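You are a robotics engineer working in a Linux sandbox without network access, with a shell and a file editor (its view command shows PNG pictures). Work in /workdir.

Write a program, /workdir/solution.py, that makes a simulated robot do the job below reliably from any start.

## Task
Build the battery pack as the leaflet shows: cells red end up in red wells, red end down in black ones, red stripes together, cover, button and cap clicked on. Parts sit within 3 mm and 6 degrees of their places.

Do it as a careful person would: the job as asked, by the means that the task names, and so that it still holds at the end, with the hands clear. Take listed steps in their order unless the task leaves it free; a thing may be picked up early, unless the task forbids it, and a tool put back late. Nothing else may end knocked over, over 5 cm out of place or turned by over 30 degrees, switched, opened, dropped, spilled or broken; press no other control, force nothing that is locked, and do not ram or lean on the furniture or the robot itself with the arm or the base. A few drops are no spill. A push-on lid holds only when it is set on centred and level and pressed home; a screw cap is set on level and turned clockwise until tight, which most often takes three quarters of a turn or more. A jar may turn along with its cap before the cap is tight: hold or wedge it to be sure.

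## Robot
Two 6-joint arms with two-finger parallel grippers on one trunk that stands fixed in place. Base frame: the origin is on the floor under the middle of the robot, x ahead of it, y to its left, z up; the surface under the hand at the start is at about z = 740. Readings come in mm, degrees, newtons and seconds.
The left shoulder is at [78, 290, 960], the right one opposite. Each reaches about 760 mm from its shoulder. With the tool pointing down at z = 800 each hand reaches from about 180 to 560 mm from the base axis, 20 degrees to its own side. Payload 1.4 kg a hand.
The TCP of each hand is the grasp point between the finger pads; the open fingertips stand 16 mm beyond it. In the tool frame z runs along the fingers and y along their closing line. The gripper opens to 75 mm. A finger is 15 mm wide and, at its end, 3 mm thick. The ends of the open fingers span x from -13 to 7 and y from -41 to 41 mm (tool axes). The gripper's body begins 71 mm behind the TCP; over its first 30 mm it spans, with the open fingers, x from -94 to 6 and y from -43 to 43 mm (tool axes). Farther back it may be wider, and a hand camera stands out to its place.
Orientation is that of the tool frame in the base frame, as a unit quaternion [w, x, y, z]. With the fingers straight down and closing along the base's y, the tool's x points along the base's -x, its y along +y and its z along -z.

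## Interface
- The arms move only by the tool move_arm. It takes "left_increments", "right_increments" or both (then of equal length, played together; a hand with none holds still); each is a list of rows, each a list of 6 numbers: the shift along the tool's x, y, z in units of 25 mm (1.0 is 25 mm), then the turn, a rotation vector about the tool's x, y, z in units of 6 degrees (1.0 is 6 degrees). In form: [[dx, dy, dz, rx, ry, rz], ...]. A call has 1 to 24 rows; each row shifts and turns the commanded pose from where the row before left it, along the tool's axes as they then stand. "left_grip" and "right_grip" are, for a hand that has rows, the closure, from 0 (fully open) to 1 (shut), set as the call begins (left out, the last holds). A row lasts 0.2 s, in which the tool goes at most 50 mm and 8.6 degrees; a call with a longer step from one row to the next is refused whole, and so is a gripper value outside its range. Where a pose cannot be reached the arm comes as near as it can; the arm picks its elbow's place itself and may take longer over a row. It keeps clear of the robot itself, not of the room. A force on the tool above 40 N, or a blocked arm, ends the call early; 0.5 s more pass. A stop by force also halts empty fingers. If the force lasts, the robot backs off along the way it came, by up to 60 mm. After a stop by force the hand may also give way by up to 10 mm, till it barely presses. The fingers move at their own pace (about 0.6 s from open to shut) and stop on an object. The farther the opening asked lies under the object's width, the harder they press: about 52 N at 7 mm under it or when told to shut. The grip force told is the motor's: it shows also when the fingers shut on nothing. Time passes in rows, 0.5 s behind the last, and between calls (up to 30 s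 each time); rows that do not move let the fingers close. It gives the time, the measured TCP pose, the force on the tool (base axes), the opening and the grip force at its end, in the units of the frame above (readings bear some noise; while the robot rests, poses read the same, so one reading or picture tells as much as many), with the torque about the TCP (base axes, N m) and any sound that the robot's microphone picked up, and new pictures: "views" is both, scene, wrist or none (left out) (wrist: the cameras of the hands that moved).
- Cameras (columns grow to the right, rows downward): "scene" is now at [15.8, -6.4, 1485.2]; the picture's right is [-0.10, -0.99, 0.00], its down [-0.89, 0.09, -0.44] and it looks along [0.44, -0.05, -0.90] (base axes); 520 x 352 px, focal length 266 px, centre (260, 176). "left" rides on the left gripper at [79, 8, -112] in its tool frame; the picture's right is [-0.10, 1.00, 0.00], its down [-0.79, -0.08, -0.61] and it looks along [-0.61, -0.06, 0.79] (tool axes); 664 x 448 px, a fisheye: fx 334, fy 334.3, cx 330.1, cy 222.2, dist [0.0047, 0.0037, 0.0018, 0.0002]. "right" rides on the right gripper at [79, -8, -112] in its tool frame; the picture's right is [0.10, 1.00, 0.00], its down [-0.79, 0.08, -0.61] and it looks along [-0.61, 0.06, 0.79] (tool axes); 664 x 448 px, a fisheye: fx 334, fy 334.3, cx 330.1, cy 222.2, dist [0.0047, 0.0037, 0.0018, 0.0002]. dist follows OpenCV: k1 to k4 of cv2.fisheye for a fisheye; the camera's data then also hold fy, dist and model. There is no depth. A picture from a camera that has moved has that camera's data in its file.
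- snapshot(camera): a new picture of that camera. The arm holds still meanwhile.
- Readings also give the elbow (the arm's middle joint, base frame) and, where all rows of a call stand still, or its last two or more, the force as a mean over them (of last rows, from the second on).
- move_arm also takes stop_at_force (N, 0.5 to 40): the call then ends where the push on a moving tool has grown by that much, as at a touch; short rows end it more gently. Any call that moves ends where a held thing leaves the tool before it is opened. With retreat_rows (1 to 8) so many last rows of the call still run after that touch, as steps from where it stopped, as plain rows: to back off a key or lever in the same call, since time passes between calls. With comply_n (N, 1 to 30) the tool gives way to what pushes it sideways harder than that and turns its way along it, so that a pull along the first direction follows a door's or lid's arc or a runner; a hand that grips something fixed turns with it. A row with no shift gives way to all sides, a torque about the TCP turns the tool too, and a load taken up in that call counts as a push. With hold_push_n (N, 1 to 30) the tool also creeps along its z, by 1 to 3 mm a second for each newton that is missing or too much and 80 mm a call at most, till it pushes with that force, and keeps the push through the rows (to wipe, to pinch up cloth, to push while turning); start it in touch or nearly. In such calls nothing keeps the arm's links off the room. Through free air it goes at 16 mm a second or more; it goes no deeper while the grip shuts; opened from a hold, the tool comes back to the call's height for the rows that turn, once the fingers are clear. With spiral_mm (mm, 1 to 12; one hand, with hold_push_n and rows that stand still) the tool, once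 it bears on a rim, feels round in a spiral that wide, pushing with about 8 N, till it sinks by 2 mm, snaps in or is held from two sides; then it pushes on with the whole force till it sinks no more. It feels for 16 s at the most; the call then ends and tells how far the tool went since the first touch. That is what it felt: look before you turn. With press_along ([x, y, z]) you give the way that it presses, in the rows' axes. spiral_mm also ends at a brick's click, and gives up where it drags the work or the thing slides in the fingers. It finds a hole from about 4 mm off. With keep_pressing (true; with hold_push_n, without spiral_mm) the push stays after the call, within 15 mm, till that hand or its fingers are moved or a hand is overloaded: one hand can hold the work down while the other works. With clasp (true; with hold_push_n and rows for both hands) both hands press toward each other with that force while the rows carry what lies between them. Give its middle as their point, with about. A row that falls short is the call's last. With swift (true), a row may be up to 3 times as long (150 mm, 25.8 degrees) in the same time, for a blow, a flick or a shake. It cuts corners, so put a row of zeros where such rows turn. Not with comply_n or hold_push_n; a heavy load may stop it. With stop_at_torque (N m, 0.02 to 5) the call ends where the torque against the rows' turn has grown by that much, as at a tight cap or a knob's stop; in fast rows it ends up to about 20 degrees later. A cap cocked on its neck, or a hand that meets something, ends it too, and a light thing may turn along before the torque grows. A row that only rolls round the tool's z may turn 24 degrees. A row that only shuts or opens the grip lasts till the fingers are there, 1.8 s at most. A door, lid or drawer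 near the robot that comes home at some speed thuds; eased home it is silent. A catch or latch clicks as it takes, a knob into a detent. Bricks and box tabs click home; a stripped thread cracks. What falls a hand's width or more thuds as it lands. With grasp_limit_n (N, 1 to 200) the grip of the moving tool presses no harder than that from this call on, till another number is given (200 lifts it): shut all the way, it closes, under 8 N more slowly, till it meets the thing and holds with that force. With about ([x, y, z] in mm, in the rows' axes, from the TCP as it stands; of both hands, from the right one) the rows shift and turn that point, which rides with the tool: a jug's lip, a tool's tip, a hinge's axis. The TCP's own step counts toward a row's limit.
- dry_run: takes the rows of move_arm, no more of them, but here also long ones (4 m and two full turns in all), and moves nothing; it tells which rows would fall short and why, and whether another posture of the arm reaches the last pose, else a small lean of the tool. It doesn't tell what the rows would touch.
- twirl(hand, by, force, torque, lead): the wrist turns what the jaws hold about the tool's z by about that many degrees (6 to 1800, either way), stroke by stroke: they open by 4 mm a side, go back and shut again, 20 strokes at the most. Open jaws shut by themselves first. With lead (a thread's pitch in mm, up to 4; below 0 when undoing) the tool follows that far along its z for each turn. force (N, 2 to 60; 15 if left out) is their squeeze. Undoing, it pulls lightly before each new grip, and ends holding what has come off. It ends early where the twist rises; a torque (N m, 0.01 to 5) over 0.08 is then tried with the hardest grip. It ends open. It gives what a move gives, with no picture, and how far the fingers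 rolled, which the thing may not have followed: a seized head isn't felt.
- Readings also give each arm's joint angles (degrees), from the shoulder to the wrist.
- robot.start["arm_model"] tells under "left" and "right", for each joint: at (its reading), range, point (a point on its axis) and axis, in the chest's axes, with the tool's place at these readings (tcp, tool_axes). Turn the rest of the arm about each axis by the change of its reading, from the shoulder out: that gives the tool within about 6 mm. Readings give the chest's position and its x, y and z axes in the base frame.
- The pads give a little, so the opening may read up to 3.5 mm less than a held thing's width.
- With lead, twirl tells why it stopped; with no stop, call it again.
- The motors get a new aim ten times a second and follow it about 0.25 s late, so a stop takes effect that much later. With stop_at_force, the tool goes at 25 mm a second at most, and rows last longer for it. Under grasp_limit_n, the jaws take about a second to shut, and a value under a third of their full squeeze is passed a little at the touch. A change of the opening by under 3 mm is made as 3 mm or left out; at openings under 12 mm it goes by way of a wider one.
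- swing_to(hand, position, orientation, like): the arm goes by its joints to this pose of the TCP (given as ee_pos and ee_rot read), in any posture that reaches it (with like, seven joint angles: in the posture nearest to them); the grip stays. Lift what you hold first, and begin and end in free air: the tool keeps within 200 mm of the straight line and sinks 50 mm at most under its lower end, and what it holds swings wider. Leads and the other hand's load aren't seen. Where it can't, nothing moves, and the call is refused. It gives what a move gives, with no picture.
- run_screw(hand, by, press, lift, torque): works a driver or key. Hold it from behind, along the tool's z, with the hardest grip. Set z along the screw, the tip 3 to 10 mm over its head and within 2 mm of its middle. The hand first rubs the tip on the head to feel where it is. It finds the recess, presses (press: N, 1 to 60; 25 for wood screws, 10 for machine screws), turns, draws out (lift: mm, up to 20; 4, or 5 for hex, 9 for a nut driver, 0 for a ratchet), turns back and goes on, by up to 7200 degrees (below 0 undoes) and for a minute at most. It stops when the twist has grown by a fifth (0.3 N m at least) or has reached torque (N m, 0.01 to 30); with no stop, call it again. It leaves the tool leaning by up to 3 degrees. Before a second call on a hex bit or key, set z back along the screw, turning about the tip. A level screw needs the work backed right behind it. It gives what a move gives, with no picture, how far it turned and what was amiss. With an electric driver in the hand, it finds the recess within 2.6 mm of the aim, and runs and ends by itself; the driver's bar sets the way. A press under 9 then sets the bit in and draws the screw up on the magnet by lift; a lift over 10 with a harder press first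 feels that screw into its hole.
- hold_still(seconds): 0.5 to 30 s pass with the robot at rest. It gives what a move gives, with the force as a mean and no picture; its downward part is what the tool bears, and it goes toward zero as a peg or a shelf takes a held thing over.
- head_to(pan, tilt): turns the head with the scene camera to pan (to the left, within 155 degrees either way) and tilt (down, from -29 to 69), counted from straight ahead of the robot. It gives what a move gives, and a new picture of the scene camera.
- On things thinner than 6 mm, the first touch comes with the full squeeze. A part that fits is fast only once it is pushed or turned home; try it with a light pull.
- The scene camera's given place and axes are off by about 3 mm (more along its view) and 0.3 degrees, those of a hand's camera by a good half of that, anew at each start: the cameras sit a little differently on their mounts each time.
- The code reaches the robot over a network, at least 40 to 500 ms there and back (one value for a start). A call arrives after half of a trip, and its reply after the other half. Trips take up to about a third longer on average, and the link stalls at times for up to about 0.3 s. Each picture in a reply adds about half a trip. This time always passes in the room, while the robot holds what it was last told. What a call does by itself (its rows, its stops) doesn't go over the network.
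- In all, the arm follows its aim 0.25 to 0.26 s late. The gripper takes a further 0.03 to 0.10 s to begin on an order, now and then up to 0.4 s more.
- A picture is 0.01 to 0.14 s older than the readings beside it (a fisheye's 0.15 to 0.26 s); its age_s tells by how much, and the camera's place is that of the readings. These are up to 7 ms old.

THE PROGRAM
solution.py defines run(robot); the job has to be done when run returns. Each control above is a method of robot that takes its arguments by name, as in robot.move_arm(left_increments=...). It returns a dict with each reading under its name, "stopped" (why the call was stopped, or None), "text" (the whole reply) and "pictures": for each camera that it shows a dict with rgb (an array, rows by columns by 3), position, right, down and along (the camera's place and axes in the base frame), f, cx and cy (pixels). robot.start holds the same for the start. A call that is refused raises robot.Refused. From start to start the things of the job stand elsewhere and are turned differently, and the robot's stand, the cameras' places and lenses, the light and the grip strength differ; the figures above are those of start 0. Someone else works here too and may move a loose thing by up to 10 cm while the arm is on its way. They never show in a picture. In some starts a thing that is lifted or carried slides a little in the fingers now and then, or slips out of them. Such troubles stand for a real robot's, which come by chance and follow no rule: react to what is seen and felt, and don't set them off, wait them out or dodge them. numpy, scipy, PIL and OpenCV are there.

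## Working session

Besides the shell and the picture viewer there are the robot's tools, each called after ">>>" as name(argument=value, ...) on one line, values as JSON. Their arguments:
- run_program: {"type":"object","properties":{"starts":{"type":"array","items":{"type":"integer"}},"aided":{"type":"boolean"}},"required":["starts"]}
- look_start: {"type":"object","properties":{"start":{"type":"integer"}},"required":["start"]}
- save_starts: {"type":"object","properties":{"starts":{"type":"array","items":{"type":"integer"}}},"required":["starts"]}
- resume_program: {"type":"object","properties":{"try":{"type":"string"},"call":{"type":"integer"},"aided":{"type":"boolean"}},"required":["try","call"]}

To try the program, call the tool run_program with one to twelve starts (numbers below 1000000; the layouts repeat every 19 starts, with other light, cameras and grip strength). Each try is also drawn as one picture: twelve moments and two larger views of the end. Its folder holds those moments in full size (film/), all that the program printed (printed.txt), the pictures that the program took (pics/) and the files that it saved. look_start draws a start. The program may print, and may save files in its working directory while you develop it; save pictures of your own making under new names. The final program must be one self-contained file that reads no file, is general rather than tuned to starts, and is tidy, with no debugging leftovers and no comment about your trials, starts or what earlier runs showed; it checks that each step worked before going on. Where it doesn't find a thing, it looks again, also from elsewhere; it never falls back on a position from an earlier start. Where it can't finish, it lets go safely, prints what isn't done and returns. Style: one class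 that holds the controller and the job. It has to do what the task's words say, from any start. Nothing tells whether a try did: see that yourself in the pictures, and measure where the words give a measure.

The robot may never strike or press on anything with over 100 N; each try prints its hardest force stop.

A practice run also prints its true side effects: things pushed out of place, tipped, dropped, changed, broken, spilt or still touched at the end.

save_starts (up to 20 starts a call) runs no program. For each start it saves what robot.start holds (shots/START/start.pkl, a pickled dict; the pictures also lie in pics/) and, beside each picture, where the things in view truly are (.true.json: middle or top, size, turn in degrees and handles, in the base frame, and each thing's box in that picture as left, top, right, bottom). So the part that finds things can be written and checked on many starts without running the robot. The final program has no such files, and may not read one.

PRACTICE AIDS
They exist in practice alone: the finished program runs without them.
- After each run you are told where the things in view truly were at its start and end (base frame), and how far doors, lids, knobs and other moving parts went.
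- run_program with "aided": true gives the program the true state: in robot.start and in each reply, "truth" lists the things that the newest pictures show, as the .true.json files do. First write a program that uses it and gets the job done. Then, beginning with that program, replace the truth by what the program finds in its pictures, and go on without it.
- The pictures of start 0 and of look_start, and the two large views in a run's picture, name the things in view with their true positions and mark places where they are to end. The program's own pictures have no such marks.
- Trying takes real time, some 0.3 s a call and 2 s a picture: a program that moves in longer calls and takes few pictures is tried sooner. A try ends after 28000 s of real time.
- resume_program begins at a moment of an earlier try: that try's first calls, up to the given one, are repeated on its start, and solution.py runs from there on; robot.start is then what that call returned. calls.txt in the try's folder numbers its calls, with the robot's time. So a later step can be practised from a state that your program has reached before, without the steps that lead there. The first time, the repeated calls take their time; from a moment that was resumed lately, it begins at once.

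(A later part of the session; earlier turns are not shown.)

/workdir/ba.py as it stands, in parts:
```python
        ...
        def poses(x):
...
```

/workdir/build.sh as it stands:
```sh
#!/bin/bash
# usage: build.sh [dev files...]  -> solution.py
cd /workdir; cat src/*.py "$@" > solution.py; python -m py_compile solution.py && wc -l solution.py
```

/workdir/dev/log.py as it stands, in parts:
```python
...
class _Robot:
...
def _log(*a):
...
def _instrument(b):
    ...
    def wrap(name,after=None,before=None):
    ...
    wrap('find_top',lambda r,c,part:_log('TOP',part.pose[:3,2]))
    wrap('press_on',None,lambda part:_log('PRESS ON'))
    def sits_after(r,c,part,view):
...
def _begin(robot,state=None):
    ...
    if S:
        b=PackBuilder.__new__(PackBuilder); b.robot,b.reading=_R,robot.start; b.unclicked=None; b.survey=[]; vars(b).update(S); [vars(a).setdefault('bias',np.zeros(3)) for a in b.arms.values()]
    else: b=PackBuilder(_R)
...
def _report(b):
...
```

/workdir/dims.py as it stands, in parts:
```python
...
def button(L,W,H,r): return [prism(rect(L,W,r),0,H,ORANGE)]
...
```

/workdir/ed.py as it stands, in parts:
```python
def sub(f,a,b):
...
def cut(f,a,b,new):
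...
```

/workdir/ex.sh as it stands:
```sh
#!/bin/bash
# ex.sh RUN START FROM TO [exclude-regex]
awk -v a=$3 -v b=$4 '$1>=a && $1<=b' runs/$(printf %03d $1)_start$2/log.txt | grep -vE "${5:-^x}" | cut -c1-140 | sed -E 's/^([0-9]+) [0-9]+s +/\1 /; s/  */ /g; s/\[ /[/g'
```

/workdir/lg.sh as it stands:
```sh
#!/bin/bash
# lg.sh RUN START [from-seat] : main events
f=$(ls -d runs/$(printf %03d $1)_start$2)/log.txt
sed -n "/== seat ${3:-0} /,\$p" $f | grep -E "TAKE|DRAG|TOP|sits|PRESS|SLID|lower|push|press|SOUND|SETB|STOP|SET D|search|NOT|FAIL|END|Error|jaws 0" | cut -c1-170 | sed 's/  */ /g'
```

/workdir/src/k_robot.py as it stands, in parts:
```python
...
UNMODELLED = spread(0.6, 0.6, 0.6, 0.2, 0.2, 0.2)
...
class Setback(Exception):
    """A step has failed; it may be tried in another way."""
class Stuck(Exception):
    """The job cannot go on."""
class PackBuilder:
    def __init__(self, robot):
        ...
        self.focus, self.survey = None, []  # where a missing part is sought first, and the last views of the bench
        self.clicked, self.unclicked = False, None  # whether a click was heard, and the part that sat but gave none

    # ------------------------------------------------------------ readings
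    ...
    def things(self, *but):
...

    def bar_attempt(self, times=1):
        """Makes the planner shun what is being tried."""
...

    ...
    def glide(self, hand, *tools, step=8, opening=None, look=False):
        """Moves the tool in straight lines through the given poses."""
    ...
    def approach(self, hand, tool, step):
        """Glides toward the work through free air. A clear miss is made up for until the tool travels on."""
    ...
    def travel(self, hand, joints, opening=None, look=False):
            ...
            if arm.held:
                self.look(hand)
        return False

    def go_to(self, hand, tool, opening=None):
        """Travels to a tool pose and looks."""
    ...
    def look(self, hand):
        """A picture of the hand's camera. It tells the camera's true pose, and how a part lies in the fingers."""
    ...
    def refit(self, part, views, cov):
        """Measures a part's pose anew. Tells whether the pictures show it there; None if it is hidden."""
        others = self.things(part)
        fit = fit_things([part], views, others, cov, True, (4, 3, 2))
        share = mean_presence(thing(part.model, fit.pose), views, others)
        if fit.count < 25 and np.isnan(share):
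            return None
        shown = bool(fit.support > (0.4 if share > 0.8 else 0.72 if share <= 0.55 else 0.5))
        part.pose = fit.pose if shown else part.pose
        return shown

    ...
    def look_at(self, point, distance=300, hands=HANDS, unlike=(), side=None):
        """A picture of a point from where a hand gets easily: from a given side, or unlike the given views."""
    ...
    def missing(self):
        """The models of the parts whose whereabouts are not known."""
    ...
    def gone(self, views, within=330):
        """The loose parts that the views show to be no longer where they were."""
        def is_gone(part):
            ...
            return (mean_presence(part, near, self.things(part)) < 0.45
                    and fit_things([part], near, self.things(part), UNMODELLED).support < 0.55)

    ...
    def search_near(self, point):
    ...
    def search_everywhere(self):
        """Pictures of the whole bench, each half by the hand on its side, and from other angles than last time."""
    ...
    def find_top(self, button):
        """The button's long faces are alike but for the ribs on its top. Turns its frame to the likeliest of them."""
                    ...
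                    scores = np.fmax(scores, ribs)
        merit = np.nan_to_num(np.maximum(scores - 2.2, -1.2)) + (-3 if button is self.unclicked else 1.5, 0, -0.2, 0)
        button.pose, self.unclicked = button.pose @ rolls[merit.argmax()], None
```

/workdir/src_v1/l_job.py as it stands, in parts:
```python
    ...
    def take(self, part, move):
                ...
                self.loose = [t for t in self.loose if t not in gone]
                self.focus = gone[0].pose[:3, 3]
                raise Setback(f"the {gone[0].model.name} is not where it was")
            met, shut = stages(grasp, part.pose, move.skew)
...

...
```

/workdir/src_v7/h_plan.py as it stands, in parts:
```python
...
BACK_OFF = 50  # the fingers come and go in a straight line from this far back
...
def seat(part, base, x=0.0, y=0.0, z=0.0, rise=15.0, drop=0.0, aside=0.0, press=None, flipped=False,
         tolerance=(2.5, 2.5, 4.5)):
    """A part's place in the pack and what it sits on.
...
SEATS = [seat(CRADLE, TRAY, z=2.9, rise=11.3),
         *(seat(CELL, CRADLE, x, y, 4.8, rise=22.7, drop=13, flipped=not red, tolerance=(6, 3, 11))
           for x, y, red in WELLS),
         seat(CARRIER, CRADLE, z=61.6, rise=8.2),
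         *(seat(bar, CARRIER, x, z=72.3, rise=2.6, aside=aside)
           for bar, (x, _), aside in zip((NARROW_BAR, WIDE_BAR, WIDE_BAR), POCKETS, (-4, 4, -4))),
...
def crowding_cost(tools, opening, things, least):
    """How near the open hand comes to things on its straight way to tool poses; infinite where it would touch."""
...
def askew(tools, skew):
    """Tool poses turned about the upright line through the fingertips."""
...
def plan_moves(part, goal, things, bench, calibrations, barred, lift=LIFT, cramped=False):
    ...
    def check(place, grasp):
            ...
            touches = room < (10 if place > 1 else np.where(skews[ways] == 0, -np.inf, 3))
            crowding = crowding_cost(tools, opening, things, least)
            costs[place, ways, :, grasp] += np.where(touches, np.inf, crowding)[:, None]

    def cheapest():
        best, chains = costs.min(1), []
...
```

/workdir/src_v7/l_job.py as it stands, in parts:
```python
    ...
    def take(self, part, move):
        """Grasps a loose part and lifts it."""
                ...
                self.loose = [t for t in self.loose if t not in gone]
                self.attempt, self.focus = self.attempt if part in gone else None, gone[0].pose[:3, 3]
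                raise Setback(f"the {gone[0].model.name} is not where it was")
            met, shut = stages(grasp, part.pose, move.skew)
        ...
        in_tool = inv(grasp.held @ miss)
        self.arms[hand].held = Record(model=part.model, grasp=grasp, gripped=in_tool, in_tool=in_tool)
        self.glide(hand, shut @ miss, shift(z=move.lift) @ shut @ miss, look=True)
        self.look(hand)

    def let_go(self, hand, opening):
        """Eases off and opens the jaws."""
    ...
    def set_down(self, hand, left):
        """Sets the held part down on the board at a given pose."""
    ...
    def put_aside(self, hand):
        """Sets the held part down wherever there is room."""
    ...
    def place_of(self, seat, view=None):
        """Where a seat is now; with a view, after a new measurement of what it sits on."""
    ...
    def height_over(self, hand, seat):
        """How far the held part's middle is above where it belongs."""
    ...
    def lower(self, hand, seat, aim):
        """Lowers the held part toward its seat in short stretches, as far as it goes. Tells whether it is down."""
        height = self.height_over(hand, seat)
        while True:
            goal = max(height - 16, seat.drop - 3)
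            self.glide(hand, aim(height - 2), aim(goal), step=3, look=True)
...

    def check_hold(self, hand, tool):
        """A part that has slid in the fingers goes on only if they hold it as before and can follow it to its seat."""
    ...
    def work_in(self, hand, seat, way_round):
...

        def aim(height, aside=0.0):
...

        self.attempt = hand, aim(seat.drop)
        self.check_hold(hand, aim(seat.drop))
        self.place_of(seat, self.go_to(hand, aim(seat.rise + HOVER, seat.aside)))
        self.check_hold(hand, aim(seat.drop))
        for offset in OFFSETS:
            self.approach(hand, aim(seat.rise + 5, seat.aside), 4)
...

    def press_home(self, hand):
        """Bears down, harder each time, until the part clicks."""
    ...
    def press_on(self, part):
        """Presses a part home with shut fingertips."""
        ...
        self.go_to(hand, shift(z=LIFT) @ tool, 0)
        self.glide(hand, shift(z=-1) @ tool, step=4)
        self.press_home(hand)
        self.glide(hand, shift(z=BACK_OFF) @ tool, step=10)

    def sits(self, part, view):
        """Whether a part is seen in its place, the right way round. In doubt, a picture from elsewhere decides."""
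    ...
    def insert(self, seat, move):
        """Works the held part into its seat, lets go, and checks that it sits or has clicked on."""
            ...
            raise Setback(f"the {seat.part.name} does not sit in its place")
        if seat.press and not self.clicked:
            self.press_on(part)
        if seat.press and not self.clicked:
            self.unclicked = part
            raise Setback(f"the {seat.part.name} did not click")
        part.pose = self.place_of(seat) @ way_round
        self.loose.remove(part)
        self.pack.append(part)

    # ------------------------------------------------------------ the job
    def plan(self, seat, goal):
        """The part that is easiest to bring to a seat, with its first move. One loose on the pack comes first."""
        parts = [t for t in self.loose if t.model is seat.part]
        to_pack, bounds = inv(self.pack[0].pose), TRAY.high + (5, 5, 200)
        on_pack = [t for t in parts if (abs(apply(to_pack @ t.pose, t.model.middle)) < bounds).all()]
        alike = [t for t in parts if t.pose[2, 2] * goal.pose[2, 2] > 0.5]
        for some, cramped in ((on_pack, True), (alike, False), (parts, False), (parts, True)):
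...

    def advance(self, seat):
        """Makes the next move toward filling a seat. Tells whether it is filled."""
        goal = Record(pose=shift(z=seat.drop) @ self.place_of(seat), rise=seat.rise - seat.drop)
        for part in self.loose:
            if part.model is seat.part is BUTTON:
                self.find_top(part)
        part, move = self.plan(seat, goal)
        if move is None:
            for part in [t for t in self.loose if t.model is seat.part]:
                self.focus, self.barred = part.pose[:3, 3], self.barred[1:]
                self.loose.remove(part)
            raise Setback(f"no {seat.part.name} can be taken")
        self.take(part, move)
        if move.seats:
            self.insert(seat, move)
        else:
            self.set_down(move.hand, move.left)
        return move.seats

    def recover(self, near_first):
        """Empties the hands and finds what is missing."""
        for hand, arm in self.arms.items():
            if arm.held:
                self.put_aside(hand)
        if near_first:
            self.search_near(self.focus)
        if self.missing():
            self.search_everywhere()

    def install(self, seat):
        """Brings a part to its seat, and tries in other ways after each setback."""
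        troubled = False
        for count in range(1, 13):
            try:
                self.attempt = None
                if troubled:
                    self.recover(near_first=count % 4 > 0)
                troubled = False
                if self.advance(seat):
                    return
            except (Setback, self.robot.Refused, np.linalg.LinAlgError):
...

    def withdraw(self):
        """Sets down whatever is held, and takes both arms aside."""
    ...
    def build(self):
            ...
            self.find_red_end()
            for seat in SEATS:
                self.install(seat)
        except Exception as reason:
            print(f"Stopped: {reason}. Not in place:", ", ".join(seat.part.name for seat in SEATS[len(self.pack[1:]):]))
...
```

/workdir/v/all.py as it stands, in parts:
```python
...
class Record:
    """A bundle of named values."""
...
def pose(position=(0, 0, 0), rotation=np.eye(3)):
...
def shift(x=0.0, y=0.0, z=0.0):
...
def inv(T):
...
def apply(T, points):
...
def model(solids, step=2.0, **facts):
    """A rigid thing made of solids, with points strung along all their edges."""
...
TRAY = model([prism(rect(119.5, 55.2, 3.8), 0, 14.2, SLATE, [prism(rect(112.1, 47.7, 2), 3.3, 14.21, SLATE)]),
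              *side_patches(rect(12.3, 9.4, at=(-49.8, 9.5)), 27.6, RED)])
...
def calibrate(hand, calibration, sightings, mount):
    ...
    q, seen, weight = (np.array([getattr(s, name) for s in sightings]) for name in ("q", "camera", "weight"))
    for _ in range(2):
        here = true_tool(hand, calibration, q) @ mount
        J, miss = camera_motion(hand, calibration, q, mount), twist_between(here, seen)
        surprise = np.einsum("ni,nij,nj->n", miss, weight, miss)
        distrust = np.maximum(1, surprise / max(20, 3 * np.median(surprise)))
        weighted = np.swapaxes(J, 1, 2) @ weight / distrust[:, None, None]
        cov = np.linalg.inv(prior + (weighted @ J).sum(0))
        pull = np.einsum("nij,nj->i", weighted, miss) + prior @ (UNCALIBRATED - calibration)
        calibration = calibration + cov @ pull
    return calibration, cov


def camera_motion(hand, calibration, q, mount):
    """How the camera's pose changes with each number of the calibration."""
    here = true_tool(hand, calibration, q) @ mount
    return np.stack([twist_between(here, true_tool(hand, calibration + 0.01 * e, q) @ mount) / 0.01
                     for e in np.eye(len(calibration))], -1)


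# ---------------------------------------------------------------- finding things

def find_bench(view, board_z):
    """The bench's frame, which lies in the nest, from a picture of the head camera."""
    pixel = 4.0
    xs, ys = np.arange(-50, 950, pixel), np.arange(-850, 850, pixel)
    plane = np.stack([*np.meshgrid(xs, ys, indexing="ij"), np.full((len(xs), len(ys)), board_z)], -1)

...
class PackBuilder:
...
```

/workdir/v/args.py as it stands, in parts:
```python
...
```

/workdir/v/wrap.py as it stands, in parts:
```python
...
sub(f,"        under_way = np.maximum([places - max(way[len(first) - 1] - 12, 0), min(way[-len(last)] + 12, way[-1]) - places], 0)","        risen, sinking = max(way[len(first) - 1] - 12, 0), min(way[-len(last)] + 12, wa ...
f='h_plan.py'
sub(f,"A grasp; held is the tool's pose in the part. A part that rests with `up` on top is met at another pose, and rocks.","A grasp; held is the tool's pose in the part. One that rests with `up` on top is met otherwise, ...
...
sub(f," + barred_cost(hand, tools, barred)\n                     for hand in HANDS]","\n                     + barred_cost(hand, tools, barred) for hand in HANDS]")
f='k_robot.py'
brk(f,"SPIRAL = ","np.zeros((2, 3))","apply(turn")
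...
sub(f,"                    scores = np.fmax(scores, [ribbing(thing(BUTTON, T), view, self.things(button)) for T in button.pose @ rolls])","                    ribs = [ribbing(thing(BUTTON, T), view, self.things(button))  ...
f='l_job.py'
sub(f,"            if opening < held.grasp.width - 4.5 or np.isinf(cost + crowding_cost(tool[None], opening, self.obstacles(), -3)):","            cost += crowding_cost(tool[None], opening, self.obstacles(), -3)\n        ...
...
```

```bash
cd /workdir && python - <<'EOF'
from ed import *
# gone / refit
sub('k_robot.py',"fit_things([part], near, self.things(part), UNMODELLED).support < 0.55)","fit_things([part], near, self.things(part), UNMODELLED).support < 0.45)")
sub('k_robot.py','''        """Measures a part's pose anew. Tells whether the pictures show it there; None if it is hidden."""
''','''        """Measures a part's pose anew. Tells whether the pictures show it there; None if it is hidden.

        Where glare or shade spoils its colours its edges must be clear, the more so among the edges of the pack.
        """
''')
sub('k_robot.py','''        shown = bool(fit.support > (0.4 if share > 0.8 else 0.72 if share <= 0.55 else 0.5))
''','''        clear = 0.72 if self.on_pack(part) else 0.55
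        shown = bool(fit.support > (0.4 if share > 0.8 else clear if share <= 0.55 else 0.5))
''')
sub('k_robot.py','''    def bar_attempt(self''','''    def on_pack(self, part):
        middle = apply(inv(self.pack[0].pose) @ part.pose, part.model.middle)
        return (abs(middle[:2]) < TRAY.high[:2] + 5).all()

    def bar_attempt(self''')
sub('l_job.py','''        to_pack, bounds = inv(self.pack[0].pose), TRAY.high + (5, 5, 200)
        on_pack = [t for t in parts if (abs(apply(to_pack @ t.pose, t.model.middle)) < bounds).all()]
''','''        on_pack = [t for t in parts if self.on_pack(t)]
''')
sub('l_job.py','''                self.attempt, self.focus = self.attempt if part in gone else None, gone[0].pose[:3, 3]
''','''                self.focus = gone[0].pose[:3, 3]
''')
# hold checks on the way down
sub('l_job.py','''            self.look(hand)
            height = self.height_over(hand, seat)
            if height > goal + 7''','''            self.look(hand)
            self.check_hold(hand, aim(seat.drop))
            height = self.height_over(hand, seat)
            if height > goal + 7''')
sub('l_job.py','''        height = self.height_over(hand, seat)
        while True:
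''','''        self.check_hold(hand, aim(seat.drop))
        height = self.height_over(hand, seat)
        while True:
''')
# pressing
sub('l_job.py','''        self.glide(hand, shift(z=-1) @ tool, step=4)
        self.press_home(hand)
        self.glide(hand, shift(z=BACK_OFF) @ tool, step=10)
''','''        self.approach(hand, shift(z=5) @ tool, 4)
        self.look(hand)
        self.glide(hand, shift(z=-1) @ tool, step=3)
        self.press_home(hand)
        self.glide(hand, shift(z=BACK_OFF) @ tool, step=10)
''')
sub('l_job.py','''        if seat.press and not self.clicked:
            self.press_on(part)
        if seat.press and not self.clicked:
            self.unclicked = part
            raise Setback(f"the {seat.part.name} did not click")
        part.pose = self.place_of(seat) @ way_round
        self.loose.remove(part)
        self.pack.append(part)
''','''        for _ in range(2):
            if seat.press and not self.clicked:
                self.press_on(part)
                self.barred += [] if self.clicked else [self.attempt]
        if seat.press and not self.clicked:
            self.unclicked = True
            raise Setback(f"the {seat.part.name} did not click")
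        self.count_in(part)

    def count_in(self, part):
        """Makes a part that sits one of the pack."""
        part.pose = self.place_of(part.seat) @ part.way_round
        self.loose.remove(part)
        self.pack.append(part)

    def check_pack(self):
        """Makes sure that the uppermost parts have not been knocked askew. Those that have count as loose again."""
        if any(map(self.on_pack, self.loose)):
            return
        while len(self.pack) > 1 and not self.pack[-1].seat.press:
            part = self.pack[-1]
            view = self.look_at(apply(part.pose, part.model.middle), 220)
            self.loose.append(self.pack.pop())
            if view is None or self.sits(part, view):
                return self.count_in(part)
''')
sub('k_robot.py','''        self.clicked, self.unclicked = False, None  # whether a click was heard, and the part that sat but gave none
''','''        self.clicked, self.unclicked = False, False  # whether a click was heard, or a part sits that gave none
        self.tries = [0] * len(SEATS)
''')
sub('l_job.py','''        self.arms[hand].held = Record(model=part.model, grasp=grasp, gripped=in_tool, in_tool=in_tool)
''','''        self.arms[hand].held = Record(model=part.model, grasp=grasp, gripped=in_tool, in_tool=in_tool)
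        self.unclicked = False
''')
sub('k_robot.py','''        merit = np.nan_to_num(np.maximum(scores - 2.2, -1.2)) + (-3 if button is self.unclicked else 1.5, 0, -0.2, 0)
        button.pose, self.unclicked = button.pose @ rolls[merit.argmax()], None
''','''        poses, merit = button.pose @ rolls, np.nan_to_num(np.maximum(scores - 2.2, -1.2)) + (1.5, 0, -0.2, 0)
        button.pose = poses[np.argmax(merit - 2.5 * self.unclicked * (poses[:, 2, 2] > 0.9))]
''')
# shut jaws must clear the pack too
sub('h_plan.py','''            crowding = crowding_cost(tools, opening, things, least)
''','''            crowding = crowding_cost(tools, opening, things, least)
            if place == 0 and least < 0:
                crowding += crowding_cost(tools, grasps[grasp].width, things, least)
''')
cut('l_job.py','    def advance(self, seat):','    def withdraw','''    def advance(self, seat):
        """Makes the next move toward filling a seat."""
        goal = Record(pose=shift(z=seat.drop) @ self.place_of(seat), rise=seat.rise - seat.drop)
        for part in self.loose:
            if part.model is seat.part is BUTTON:
                self.find_top(part)
        part, move = self.plan(seat, goal)
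        if move is None:
            for part in [t for t in self.loose if t.model is seat.part]:
                self.focus, self.barred = part.pose[:3, 3], self.barred[1:]
                self.loose.remove(part)
            raise Setback(f"no {seat.part.name} can be taken")
        self.take(part, move)
        if move.seats:
            self.insert(seat, move)
        else:
            self.set_down(move.hand, move.left)

    def recover(self, setbacks):
        """Empties the hands and finds what is missing. After repeated setbacks it doubts the pack, too."""
        for hand, arm in self.arms.items():
            if arm.held:
                self.put_aside(hand)
        if setbacks % 3 == 0:
            self.check_pack()
        if setbacks % 4:
            self.search_near(self.focus)
        if self.missing():
            self.search_everywhere()

    def install(self, seat):
        """Brings a part to its seat, and tries in other ways after each setback; or finds that the pack is upset."""
        index, setbacks, troubled = len(self.pack) - 1, 0, False
        while len(self.pack) - 1 == index:
            self.attempt, self.tries[index] = None, self.tries[index] + 1
            if self.tries[index] > 32:
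                raise Stuck(f"the {seat.part.name} could not be put in its place")
            try:
                if troubled:
                    self.recover(setbacks)
                else:
                    self.advance(seat)
                troubled = False
            except (Setback, self.robot.Refused, np.linalg.LinAlgError):
                setbacks, troubled = setbacks + 1, True
                self.bar_attempt()

''')
sub('l_job.py','''            for seat in SEATS:
                self.install(seat)
''','''            while len(self.pack) <= len(SEATS):
                self.install(SEATS[len(self.pack) - 1])
''')
EOF
awk 'length>120{print FILENAME": "FNR}' src/*.py; cat dev/sab.py; cat res.sh; ls dev
```

```text
def _sabotage(b,robot):
    rng=np.random.default_rng(int(abs(robot.start['left_ee_pos'][0])*10+abs(robot.start['right_ee_pos'][1])*1000))
    todo={int(rng.integers(1,5)),int(rng.integers(5,11)),*(int(k) for k in rng.choice([0,11,12,13,15,16,17,18],3,replace=False))}
    _log('SETB drops at',sorted(todo)); follow=b.follow; work_in=b.work_in
    def dropping(hand,joints,*a,**k):
        b.follow=follow; n=int(rng.integers(3,9)); follow(hand,joints[:n]); w=b.opening(hand)
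        _log('SETB DROP at',apply(inv(b.bench.pose)@b.tool(hand)@b.arms[hand].held.in_tool,b.arms[hand].held.model.middle))
        b.set_jaws(hand,w+12); b.lose(hand)
    def work(hand,seat,*a):
        if SEATS.index(seat) in todo: todo.remove(SEATS.index(seat)); b.follow=dropping
        try: return work_in(hand,seat,*a)
        finally: b.follow=follow
    b.work_in=work
def run(robot):
    b=_begin(robot); _sabotage(b,robot)
    try: b.build()
    except Exception: _log(_tb.format_exc()); print(_tb.format_exc()[-600:])
    _report(b)
#!/bin/bash
# res.sh RUN_START SEAT UPTO [extra dev files] : builds a resuming solution, prints the call number
cd /workdir; d=$(python -c "from rv import *; print(rundir('$1'))"); n=$(python -c "from rv import *; print(state('$1',$2)['n'])")
echo "_STATE='$d/state$2.pkl'; _UPTO=$3" > v/args.py; shift 3
./build.sh dev/log.py v/args.py dev/res.py "$@"; echo $d call $n; sed -n "$((n-1)),$((n+2))p" $d/calls.txt | cut -c1-100
dither.py
dry2.py
first.py
full.py
log.py
res.py
sab.py
short.py
snap.py
survey.py
tray.py
```

```bash
cd /workdir && python - <<'EOF'
from ed import *
sub('l_job.py','''        for _ in range(2):
            if seat.press and not self.clicked:
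                self.press_on(part)
                self.barred += [] if self.clicked else [self.attempt]
''','''        for failures in range(2):
            if seat.press and not self.clicked:
                self.bar_attempt(failures)
                self.press_on(part)
''')
sub('l_job.py','''        if setbacks % 3 == 0:
            self.check_pack()
        if setbacks % 4:
            self.search_near(self.focus)
''','''        if setbacks % 4:
            self.search_near(self.focus)
        if setbacks % 3 == 0:
            self.check_pack()
''')
s=open('dev/log.py').read()
s=s.replace("b.unclicked=None; b.survey=[]; vars(b).update(S);","b.survey=[]; b.tries=[0]*len(SEATS); vars(b).update(S); b.unclicked=bool(b.unclicked);")
s=s.replace("    wrap('press_on',None","    wrap('check_pack',lambda r,c:_log('SETB checked pack',c,'->',len(b.pack)),lambda:len(b.pack))\n    wrap('press_on',None")
open('dev/log.py','w').write(s)
EOF
cat dev/res.py
cat > dev/knock.py <<'EOF'
def run(robot):
    b=_begin(robot,_STATE)
    try:
        part=b.pack.pop(); seat=part.seat; T=part.pose.copy(); b.loose.append(part)
        p,m=b.plan(seat,Record(pose=b.place_of(seat),rise=seat.rise)); b.take(p,m); h=m.hand
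        b.glide(h,shift(*_OFF)@b.tool(h),shift(*_OFF)@shift(z=-14)@b.tool(h)); b.let_go(h,60); b.glide(h,b.tool(h)@shift(z=-50))
        part.pose=T; b.pack.append(part); _log('SETB knocked')
        while len(b.pack)<=_UPTO: b.install(SEATS[len(b.pack)-1])
    except Exception: _log(_tb.format_exc()); print(_tb.format_exc()[-600:])
    b.withdraw(); _report(b)
EOF
echo "_OFF=(9,5,0)" > v/off.py; ./res.sh 31_117 12 14 v/off.py dev/knock.py
```

```text
def run(robot):
    b=_begin(robot,_STATE)
    try:
        try:
            for seat in SEATS[len(b.pack)-1:_UPTO]: b.install(seat)
        except Stuck as e: print('Stuck',e)
        finally: b.withdraw()
    except Exception: _log(_tb.format_exc()); print(_tb.format_exc()[-600:])
    _report(b)
2263 solution.py
/workdir/runs/031_start117 call 168
167 473.1 s move_arm
168 475.4 s move_arm
169 482.8 s move_arm
170 484.7 s move_arm
```

>>> resume_program(try="031_start117", call=168, aided=true)

```text
start 117: the program ran to its end; ended at 580 s after 41 calls; force stops 0; side effects: none; picture: runs/032_start117/film.png
truly, at the start (base frame, mm): cell cradle middle [509.0, 109.0, 764.0], turned -17.0 degrees; lithium cell middle [334.0, 134.0, 784.0], turned -90.0 degrees; lithium cell middle [388.0, 134.0, 784.0], turned -90.0 degrees; lithium cell middle [334.0, 184.0, 784.0], turned -90.0 degrees; lithium cell middle [449.0, 202.0, 784.0], turned 136.0 degrees; lithium cell middle [334.0, 234.0, 784.0], turned -90.0 degrees; lithium cell middle [388.0, 234.0, 784.0], turned -90.0 degrees; lithium cell middle [334.0, 284.0, 784.0], turned -90.0 degrees; lithium cell middle [388.0, 284.0, 784.0], turned -90.0 degrees; lithium cell middle [329.0, 362.0, 784.0], turned 84.0 degrees; lithium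 cell middle [388.0, 334.0, 784.0], turned -90.0 degrees; contact carrier middle [515.0, -218.0, 767.0], turned -13.0 degrees; narrow bus bar middle [480.0, -137.0, 759.0], turned 127.0 degrees; wide bus bar middle [313.0, -331.0, 759.0], turned -74.0 degrees; wide bus bar middle [479.0, -396.0, 759.0], turned 20.0 degrees; circuit board middle [321.0, -171.0, 770.0], turned -90.0 degrees
truly, at the end (base frame, mm): cell cradle middle [437.0, -7.0, 767.0], turned -90.0 degrees; lithium cell middle [447.0, -50.0, 789.0], turned -105.0 degrees; lithium cell middle [426.0, 15.0, 789.0], turned -113.0 degrees; lithium cell middle [447.0, 15.0, 789.0], turned -155.0 degrees; lithium cell middle [447.0, -7.0, 789.0], turned 56.0 degrees; lithium cell middle [426.0, -49.0, 789.0], turned -77.0 degrees; lithium cell middle [426.0, 36.0, 789.0], turned -117.0 degrees; lithium cell middle [447.0, -28.0, 789.0], turned -163.0 degrees; lithium cell middle [426.0, -6.0, 789.0], turned -125.0 degrees; lithium cell middle [447.0, 36.0, 789.0], turned -23.0 degrees; lithium cell middle [426.0, -28.0, 789.0], turned -134.0 degrees; contact carrier middle [436.0, -6.0, 828.0], turned -90.0 degrees; narrow bus bar middle [436.0, 37.0, 831.0], turned 91.0 degrees; wide bus bar middle [437.0, 4.0, 831.0], turned 91.0 degrees; wide bus bar middle [479.0, -396.0, 759.0], turned 20.0 degrees; circuit board middle [321.0, -171.0, 770.0], turned -90.0 degrees
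END with 14
```

```bash
cd /workdir && ./ex.sh 32 117 168 195 "glide" | head -50
```

```text
168 TAKE contact carrier right grasp 9 w 47.6 skew 0 seats True cost 2.8 [0.3 -0.5 61.6]
170 look r 0.85/254 jump [0.3 -0.8 0.1] 
170 refit CARRIER 0.83/500/0.98 [-0.7 -0. 0.4 0.1 -0.2 0.2] 
171 look r 0.83/219 jump [0.8 -1.2 0.2] 
171 refit CARRIER 0.78/529/0.95 [0. 0.1 -0.3 0. 0. -0. ] 
173 jaws 0.0 -> 46.9, 57 N
174 look r 0.74/273 jump [-0.4 1.1 -0. ] held 0.75 [0.4 -0.1 0.3 -0.2 -0.1 -0.1]
177 jaws 60.0 -> 59.8, 0 N
178 SETB knocked
178 == seat 12 narrow bus bar
178 TAKE narrow bus bar right grasp 9 w 1.2 skew 0 seats True cost 7.7 [131.2 43.8 0.7]
179 look r 0.79/185 jump [-0.8 -0.4 -0.2] 
179 refit NARROW_BAR 0.87/160/0.99 [-0.5 0.1 -1.1 -0.8 -1. -0.4] 
180 look r 0.88/90 jump [0. -0.8 -0.2] 
180 refit NARROW_BAR 0.89/159/0.93 [-0.3 0.5 -0.4 -0. -0.2 -0.2] 
182 jaws 0.0 -> 0.5, 57 N
183 look r 0.78/136 jump [-0. 1. -0.5] held 0.88 [1. 0. -0.2 0.1 -2.5 -0.1]
183 INSERT 12
184 look r 0.47/415 jump [0.1 -0.1 0.5] held 0.77 [1. -0. 0. 0.1 -2.7 0.2]
184 refit CARRIER 0.26/343/0.94 [2.9 -2.2 -0.5 -0. -0. 0.8] NOT SHOWN
185 look r 0.48/418 jump [-0. -0. 0.] held 0.75 [1. -0. 0.1 0. -3.2 0.2]
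185 refit CARRIER 0.16/296/0.82 [1.6 2.6 0.2 0.1 -0. -0.1] NOT SHOWN
186 look r 0.49/419 jump [0. 0. -0.] held 0.77 [1. -0. 0.1 0. -3.1 0.3]
186 lower False height 21.3 off [-4.7 0.8]
187 push 4 N moved [-6.7 -5.9 -13.3 -1.8 2.5 0. ] F [-2 -1 0]
189 look r 0.86/349 jump [0.4 0.6 0.6] held 0.86 [1. -0. 0.1 0.1 -3.3 0.2]
189 refit CARRIER 0.90/321/0.93 [0.1 -0. 0. -0. -0. 0.5] 
190 look r 0.88/368 jump [-1.7 1.2 0.1] held 0.88 [1. -0.1 -0. -0. -3.3 0.2]
190 lower False height 2.2 off [-2.4 -0.2]
191 push 4 N moved [-0. -1.4 -2.5 -0.8 0.7 -0.2] F [4 4 3]
192 look r 0.86/352 jump [-0.6 0.1 -0.2] held 0.83 [1.1 -0.1 -0.1 -0.1 -3.8 0. ]
192 lower True height -0.3 off [-0.9 -0.8]
194 jaws 9.2 -> 9.0, 0 N
195 look r 0.87/400 jump [0.9 -0. -0.2] 
195 refit CARRIER 0.77/385/0.91 [0.1 -0.1 0.1 -0. -0. 0.2] 
195 refit NARROW_BAR 0.93/155/1.00 [-0.1 0.9 -0.4 -0.6 -0.6 0.2] 
195 sits True [-0.1 1.1 -0.4 -0.6 -0.6 0.1] pack [nan nan nan nan nan nan nan nan nan nan nan nan 90.]
195 == seat 13 wide bus bar
195 TAKE wide bus bar right grasp 4 w 1.2 skew 0 seats True cost 6.5 [325.2 -123.3 0.9]
```

```bash
cd /workdir && sed -i 's/b.glide(h,shift(\*_OFF)@b.tool(h),shift(\*_OFF)@shift(z=-14)@b.tool(h)); b.let_go(h,60); b.glide(h,b.tool(h)@shift(z=-50))/b.put_aside(h); b.loose.pop()/' dev/knock.py && ./res.sh 31_117 12 14 v/off.py dev/knock.py
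```

```text
2263 solution.py
/workdir/runs/031_start117 call 168
167 473.1 s move_arm
168 475.4 s move_arm
169 482.8 s move_arm
170 484.7 s move_arm
```

>>> resume_program(try="031_start117", call=168, aided=true)

```text
start 117: the program ran to its end; ended at 676 s after 74 calls; force stops 0; side effects: none; picture: runs/033_start117/film.png
truly, at the start (base frame, mm): cell cradle middle [509.0, 109.0, 764.0], turned -17.0 degrees; lithium cell middle [334.0, 134.0, 784.0], turned -90.0 degrees; lithium cell middle [388.0, 134.0, 784.0], turned -90.0 degrees; lithium cell middle [334.0, 184.0, 784.0], turned -90.0 degrees; lithium cell middle [449.0, 202.0, 784.0], turned 136.0 degrees; lithium cell middle [334.0, 234.0, 784.0], turned -90.0 degrees; lithium cell middle [388.0, 234.0, 784.0], turned -90.0 degrees; lithium cell middle [334.0, 284.0, 784.0], turned -90.0 degrees; lithium cell middle [388.0, 284.0, 784.0], turned -90.0 degrees; lithium cell middle [329.0, 362.0, 784.0], turned 84.0 degrees; lithium cell middle [388.0, 334.0, 784.0], turned -90.0 degrees; contact carrier middle [515.0, -218.0, 767.0], turned -13.0 degrees; narrow bus bar middle [480.0, -137.0, 759.0], turned 127.0 degrees; wide bus bar middle [313.0, -331.0, 759.0], turned -74.0 degrees; wide bus bar middle [479.0, -396.0, 759.0], turned 20.0 degrees; circuit board middle [321.0, -171.0, 770.0], turned -90.0 degrees
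truly, at the end (base frame, mm): cell cradle middle [435.0, -5.0, 767.0], turned -90.0 degrees; lithium cell middle [445.0, -48.0, 789.0], turned -105.0 degrees; lithium cell middle [424.0, 17.0, 789.0], turned -112.0 degrees; lithium cell middle [446.0, 17.0, 789.0], turned -154.0 degrees; lithium cell middle [446.0, -5.0, 789.0], turned 56.0 degrees; lithium cell middle [425.0, -48.0, 789.0], turned -77.0 degrees; lithium cell middle [424.0, 38.0, 789.0], turned -116.0 degrees; lithium cell middle [446.0, -26.0, 789.0], turned -162.0 degrees; lithium cell middle [424.0, -4.0, 789.0], turned -125.0 degrees; lithium cell middle [425.0, -26.0, 789.0], turned -134.0 degrees; contact carrier middle [316.0, 29.0, 767.0], turned -119.0 degrees; narrow bus bar middle [435.0, 38.0, 829.0], turned 89.0 degrees; wide bus bar middle [437.0, 4.0, 829.0], turned 89.0 degrees; wide bus bar middle [479.0, -396.0, 759.0], turned 20.0 degrees; circuit board middle [321.0, -171.0, 770.0], turned -90.0 degrees; pack cover middle [584.0, -360.0, 777.0], turned -130.0 degrees
END with 14
```

```bash
cd /workdir && ./lg.sh 33 117 12 | head -70
```

```text
179 502s TAKE narrow bus bar right grasp 9 w 1.2 skew 0 seats True cost 7.6 [131.2 43.8 0.7]
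183 512s jaws 0.0 -> 0.5, 56 N
185 518s refit CARRIER 0.27/326/0.12 [-0.1 -0.4 -0. -0. 0. -0.2] NOT SHOWN
186 520s refit CARRIER 0.21/337/0.18 [-1.8 -0.1 -0.2 0. 0. -0.5] NOT SHOWN
187 523s lower True height -2.0 off [-1. 1.]
190 528s refit CARRIER 0.25/401/0.18 [ 0.9 -3.6 -0.1 -0. 0. 0.4] NOT SHOWN
192 537s refit CARRIER 0.11/613/0.03 [-1.7 -0.6 -0. -0. 0. 0.2] NOT SHOWN
192 537s sits False [ 2. 1. -4.2 8.7 0.1 2.2] pack [nan nan nan nan nan nan nan nan nan nan nan nan 15.]
192 537s SETBACK the narrow bus bar does not sit in its place
192 537s TAKE narrow bus bar left grasp 4 w 1.2 skew 0 seats True cost 18.8 [-44.6 1.8 68.1]
196 549s jaws 0.0 -> 0.5, 57 N
198 554s refit CARRIER 0.18/245/0.09 [-0.8 0.8 -0.1 0. 0. 0.1] NOT SHOWN
199 557s refit CARRIER 0.20/233/0.14 [-0.5 0.1 -0. -0. -0. -0.1] NOT SHOWN
200 560s look l 0.51/328 jump [0. 0. 0.] held 0.76 [-0.8 -0.5 -0.9 0.5 -6.9 -0.2] SLID
200 560s lower True height -0.9 off [0.2 0.3]
203 565s refit CARRIER 0.26/343/0.17 [-0.3 -0.3 -0. -0. -0. -0.2] NOT SHOWN
204 569s refit CARRIER 0.10/612/0.04 [ 2. -0.1 0. 0. 0. -0.9] NOT SHOWN
204 569s sits False [ 1. 1. -2.7 -2. -0. -1.1] pack [ nan 88. nan nan nan nan 100. nan nan nan nan 100. 12.]
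204 569s SETBACK the narrow bus bar does not sit in its place
204 569s TAKE narrow bus bar left grasp 6 w 1.2 skew 0 seats True cost 17.9 [-43.5 0.8 69.6]
208 582s jaws 0.0 -> 0.5, 57 N
210 586s refit CARRIER 0.25/209/0.23 [-0. -0.4 -0.3 -0.1 -0. -0.4] NOT SHOWN
211 589s refit CARRIER 0.23/216/0.26 [-0.6 -0.3 -0. 0. -0. -0.1] NOT SHOWN
212 592s lower True height -1.8 off [ 0.9 -0.5]
215 597s refit CARRIER 0.24/351/0.20 [ 0.6 -0.7 0. -0. 0. 0.1] NOT SHOWN
216 602s refit CARRIER 0.15/582/0.14 [-2.6 -1.1 -0.1 -0. 0. 0. ] NOT SHOWN
216 602s sits True [-0.6 1.9 1.7 -1.3 2.7 -0.3] pack [ nan 100. nan nan nan nan 100. nan nan nan nan 97. 18.]
216 602s TAKE wide bus bar right grasp 9 w 1.2 skew 0 seats True cost 6.5 [ 325.2 -123.3 0.9]
221 617s jaws 0.0 -> 0.5, 57 N
224 627s refit CARRIER 0.19/375/0.18 [-1.9 -0.1 -0.1 -0. 0. -0.2] NOT SHOWN
225 629s refit CARRIER 0.23/391/0.15 [-0.4 1.1 -0.1 0. -0. 0.4] NOT SHOWN
226 633s lower True height -2.2 off [ 0.5 -1.7]
229 638s refit CARRIER 0.25/473/0.15 [-0.7 0.8 -0. 0. -0. 0.2] NOT SHOWN
230 643s refit CARRIER 0.17/681/0.10 [ 1.9 -1. -0. -0. 0. -0.5] NOT SHOWN
230 643s sits False [-0.4 -0.2 -4.1 -2.7 -1.6 -2.4] pack [ nan nan 100. nan nan nan nan 97. nan nan nan nan 12. 100.]
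230 643s SETBACK the wide bus bar does not sit in its place
230 643s TAKE wide bus bar right grasp 2 w 1.2 skew 0 seats True cost 22.2 [-9.9 -0.6 68.2]
234 656s jaws 0.0 -> 0.2, 57 N
236 660s refit CARRIER 0.16/405/0.12 [-2. -1.5 -0.2 -0.1 -0. -0.3] NOT SHOWN
237 663s refit CARRIER 0.14/425/0.11 [ 0.1 -0.3 -0.1 0. -0. -0.1] NOT SHOWN
238 666s lower True height -2.1 off [-0.4 0.1]
241 671s refit CARRIER 0.21/472/0.12 [-1. 0.1 -0. 0. 0. 0.1] NOT SHOWN
241 671s sits True [ 1.8 -0.3 -1.6 0.2 0.9 -0.5] pack [ nan nan 100. nan nan nan nan 94. nan nan nan nan 9. 100.]
242 676s END with 14 parts, cpu 40
```

```bash
cd /workdir && for d in runs/026_* runs/027_* runs/029_* runs/031_*; do grep -H -E "refit (CARRIER|CRADLE|TRAY|COVER).*NOT SHOWN" $d/log.txt; done | grep -v -E "31_start124|29_start96" | sed -E 's/runs\/0//; s/_start/_/; s/\/log.txt:/ /; s/ [0-9]+s +refit//; s/NOT SHOWN//; s/  */ /g' | awk '{split($4,a,"/"); if(a[1]<=0.42) print}' | cut -c1-60 | paste - - 
```

```text
26_58 245 TRAY 0.00/0/nan [0. 0. 0. 0. 0. 0.] 	26_58 246 TRAY 0.00/0/nan [0. 0. 0. 0. 0. 0.] 
26_59 160 CARRIER 0.00/0/nan [0. 0. 0. 0. 0. 0.] 	26_59 175 CRADLE 0.00/0/nan [0. 0. 0. 0. 0. 0.] 
26_59 176 CRADLE 0.00/0/nan [0. 0. 0. 0. 0. 0.] 	26_59 180 CRADLE 0.00/0/nan [0. 0. 0. 0. 0. 0.] 
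26_59 266 CARRIER 0.39/197/0.53 [-0.6 0.2 0.1 0. -0. 0.2] 	26_59 299 TRAY 0.00/0/nan [0. 0. 0. 0. 0. 0.] 
26_59 300 TRAY 0.00/0/nan [0. 0. 0. 0. 0. 0.] 	26_60 22 CRADLE 0.10/557/0.52 [ 1.2 -0.4 0.3 0. -0.2 -1.8] 
26_60 233 TRAY 0.00/0/nan [0. 0. 0. 0. 0. 0.] 	26_60 234 TRAY 0.00/0/nan [0. 0. 0. 0. 0. 0.] 
26_62 268 TRAY 0.00/0/nan [0. 0. 0. 0. 0. 0.] 	26_62 269 TRAY 0.00/0/nan [0. 0. 0. 0. 0. 0.] 
26_62 277 TRAY 0.00/0/nan [0. 0. 0. 0. 0. 0.] 	26_63 270 TRAY 0.00/0/nan [0. 0. 0. 0. 0. 0.] 
26_63 271 TRAY 0.00/0/nan [0. 0. 0. 0. 0. 0.] 	26_65 261 TRAY 0.00/0/nan [0. 0. 0. 0. 0. 0.] 
26_65 262 TRAY 0.00/0/nan [0. 0. 0. 0. 0. 0.] 	26_66 263 TRAY 0.00/0/nan [0. 0. 0. 0. 0. 0.] 
26_66 264 TRAY 0.00/0/nan [0. 0. 0. 0. 0. 0.] 	26_66 274 TRAY 0.39/42/nan [ 1.4 -0.5 -0. -0. 0. 0.9] 
26_70 20 CRADLE 0.10/577/0.44 [ 0.6 -3.6 -0.1 0.2 -0.2 -0.4]	26_70 244 TRAY 0.00/0/nan [0. 0. 0. 0. 0. 0.] 
26_70 245 TRAY 0.00/0/nan [0. 0. 0. 0. 0. 0.] 	26_70 253 TRAY 0.00/0/nan [0. 0. 0. 0. 0. 0.] 
26_72 249 TRAY 0.00/0/nan [0. 0. 0. 0. 0. 0.] 	27_76 200 CRADLE 0.00/0/nan [0. 0. 0. 0. 0. 0.] 
27_76 201 CRADLE 0.00/0/nan [0. 0. 0. 0. 0. 0.] 	27_76 206 CRADLE 0.00/0/nan [0. 0. 0. 0. 0. 0.] 
27_77 69 TRAY 0.00/0/nan [0. 0. 0. 0. 0. 0.] 	27_77 70 TRAY 0.00/0/nan [0. 0. 0. 0. 0. 0.] 
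27_77 74 TRAY 0.00/0/nan [0. 0. 0. 0. 0. 0.] 	27_77 82 TRAY 0.00/0/nan [0. 0. 0. 0. 0. 0.] 
27_77 86 TRAY 0.00/0/nan [0. 0. 0. 0. 0. 0.] 	27_77 90 TRAY 0.00/0/nan [0. 0. 0. 0. 0. 0.] 
27_77 94 TRAY 0.00/0/nan [0. 0. 0. 0. 0. 0.] 	27_77 98 TRAY 0.00/0/nan [0. 0. 0. 0. 0. 0.] 
27_77 433 TRAY 0.00/0/nan [0. 0. 0. 0. 0. 0.] 	27_77 434 TRAY 0.00/0/nan [0. 0. 0. 0. 0. 0.] 
27_78 213 CRADLE 0.00/0/nan [0. 0. 0. 0. 0. 0.] 	27_78 214 CRADLE 0.00/0/nan [0. 0. 0. 0. 0. 0.] 
27_78 219 CRADLE 0.00/0/nan [0. 0. 0. 0. 0. 0.] 	27_78 307 CARRIER 0.37/211/0.76 [ 0.2 -0.6 -0.1 -0. -0. -0. 
27_78 351 TRAY 0.00/0/nan [0. 0. 0. 0. 0. 0.] 	27_78 352 TRAY 0.00/0/nan [0. 0. 0. 0. 0. 0.] 
27_84 334 TRAY 0.00/0/nan [0. 0. 0. 0. 0. 0.] 	27_88 298 TRAY 0.00/0/nan [0. 0. 0. 0. 0. 0.] 
27_88 299 TRAY 0.00/0/nan [0. 0. 0. 0. 0. 0.] 	27_90 284 CARRIER 0.39/218/0.73 [ 0.1 -0.3 -0.2 -0.1 0. 0.3]
27_90 327 TRAY 0.00/0/nan [0. 0. 0. 0. 0. 0.] 	27_90 328 TRAY 0.00/0/nan [0. 0. 0. 0. 0. 0.] 
27_92 183 CRADLE 0.02/71/0.58 [ 0. 0.2 -0. -0. -0. -0. ] 	27_93 335 TRAY 0.00/0/nan [0. 0. 0. 0. 0. 0.] 
29_102 166 CRADLE 0.41/211/0.51 [ 1.1 0.6 -0. -0. 0. -0.1] 	29_102 237 CARRIER 0.34/127/0.43 [ 0.8 1.3 -0.1 -0. -0. -0.1
29_102 259 TRAY 0.00/0/nan [0. 0. 0. 0. 0. 0.] 	29_104 245 TRAY 0.00/0/nan [0. 0. 0. 0. 0. 0.] 
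29_104 246 TRAY 0.00/0/nan [0. 0. 0. 0. 0. 0.] 	29_107 209 CARRIER 0.42/336/0.69 [ 0.1 2. -0.2 0.1 0. -0.1] 
29_107 227 TRAY 0.00/0/nan [0. 0. 0. 0. 0. 0.] 	29_107 228 TRAY 0.00/0/nan [0. 0. 0. 0. 0. 0.] 
29_109 216 CARRIER 0.40/211/0.74 [-0.1 -1.3 -0.1 -0. -0. 0.1	29_109 247 TRAY 0.00/0/nan [0. 0. 0. 0. 0. 0.] 
29_109 248 TRAY 0.00/0/nan [0. 0. 0. 0. 0. 0.] 	29_111 160 CRADLE 0.20/98/0.47 [-0.9 -3.9 0. 0. -0. 0.4] 
29_112 243 TRAY 0.00/0/nan [0. 0. 0. 0. 0. 0.] 	29_112 244 TRAY 0.00/0/nan [0. 0. 0. 0. 0. 0.] 
29_97 150 CARRIER 0.00/0/nan [0. 0. 0. 0. 0. 0.] 	29_97 165 CRADLE 0.00/0/nan [0. 0. 0. 0. 0. 0.] 
29_97 166 CRADLE 0.00/0/nan [0. 0. 0. 0. 0. 0.] 	29_97 170 CRADLE 0.00/0/nan [0. 0. 0. 0. 0. 0.] 
29_97 271 TRAY 0.00/0/nan [0. 0. 0. 0. 0. 0.] 	29_97 272 TRAY 0.00/0/nan [0. 0. 0. 0. 0. 0.] 
31_115 178 CARRIER 0.09/671/0.07 [-0.8 -0.2 0.2 0.3 0.6 -5.9	31_115 265 TRAY 0.00/0/nan [0. 0. 0. 0. 0. 0.] 
31_115 266 TRAY 0.00/0/nan [0. 0. 0. 0. 0. 0.] 	31_117 233 TRAY 0.00/0/nan [0. 0. 0. 0. 0. 0.] 
31_117 234 TRAY 0.00/0/nan [0. 0. 0. 0. 0. 0.] 	31_119 301 TRAY 0.00/0/nan [0. 0. 0. 0. 0. 0.] 
31_119 302 TRAY 0.00/0/nan [0. 0. 0. 0. 0. 0.] 	31_119 311 TRAY 0.00/0/nan [0. 0. 0. 0. 0. 0.] 
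31_119 312 TRAY 0.00/0/nan [0. 0. 0. 0. 0. 0.] 	31_120 236 COVER 0.12/828/0.22 [-1. -0.2 -0.1 0.4 -0.9 -1.1]
31_120 245 TRAY 0.00/0/nan [0. 0. 0. 0. 0. 0.] 	31_120 246 TRAY 0.00/0/nan [0. 0. 0. 0. 0. 0.] 
31_122 236 TRAY 0.00/0/nan [0. 0. 0. 0. 0. 0.] 	31_122 237 TRAY 0.00/0/nan [0. 0. 0. 0. 0. 0.] 
31_125 280 TRAY 0.00/0/nan [0. 0. 0. 0. 0. 0.] 	31_125 281 TRAY 0.00/0/nan [0. 0. 0. 0. 0. 0.] 
31_128 247 TRAY 0.00/0/nan [0. 0. 0. 0. 0. 0.] 	31_128 248 TRAY 0.00/0/nan [0. 0. 0. 0. 0. 0.] 
31_129 237 TRAY 0.00/0/nan [0. 0. 0. 0. 0. 0.] 	31_131 241 TRAY 0.00/0/nan [0. 0. 0. 0. 0. 0.] 
31_131 242 TRAY 0.00/0/nan [0. 0. 0. 0. 0. 0.] 	
```

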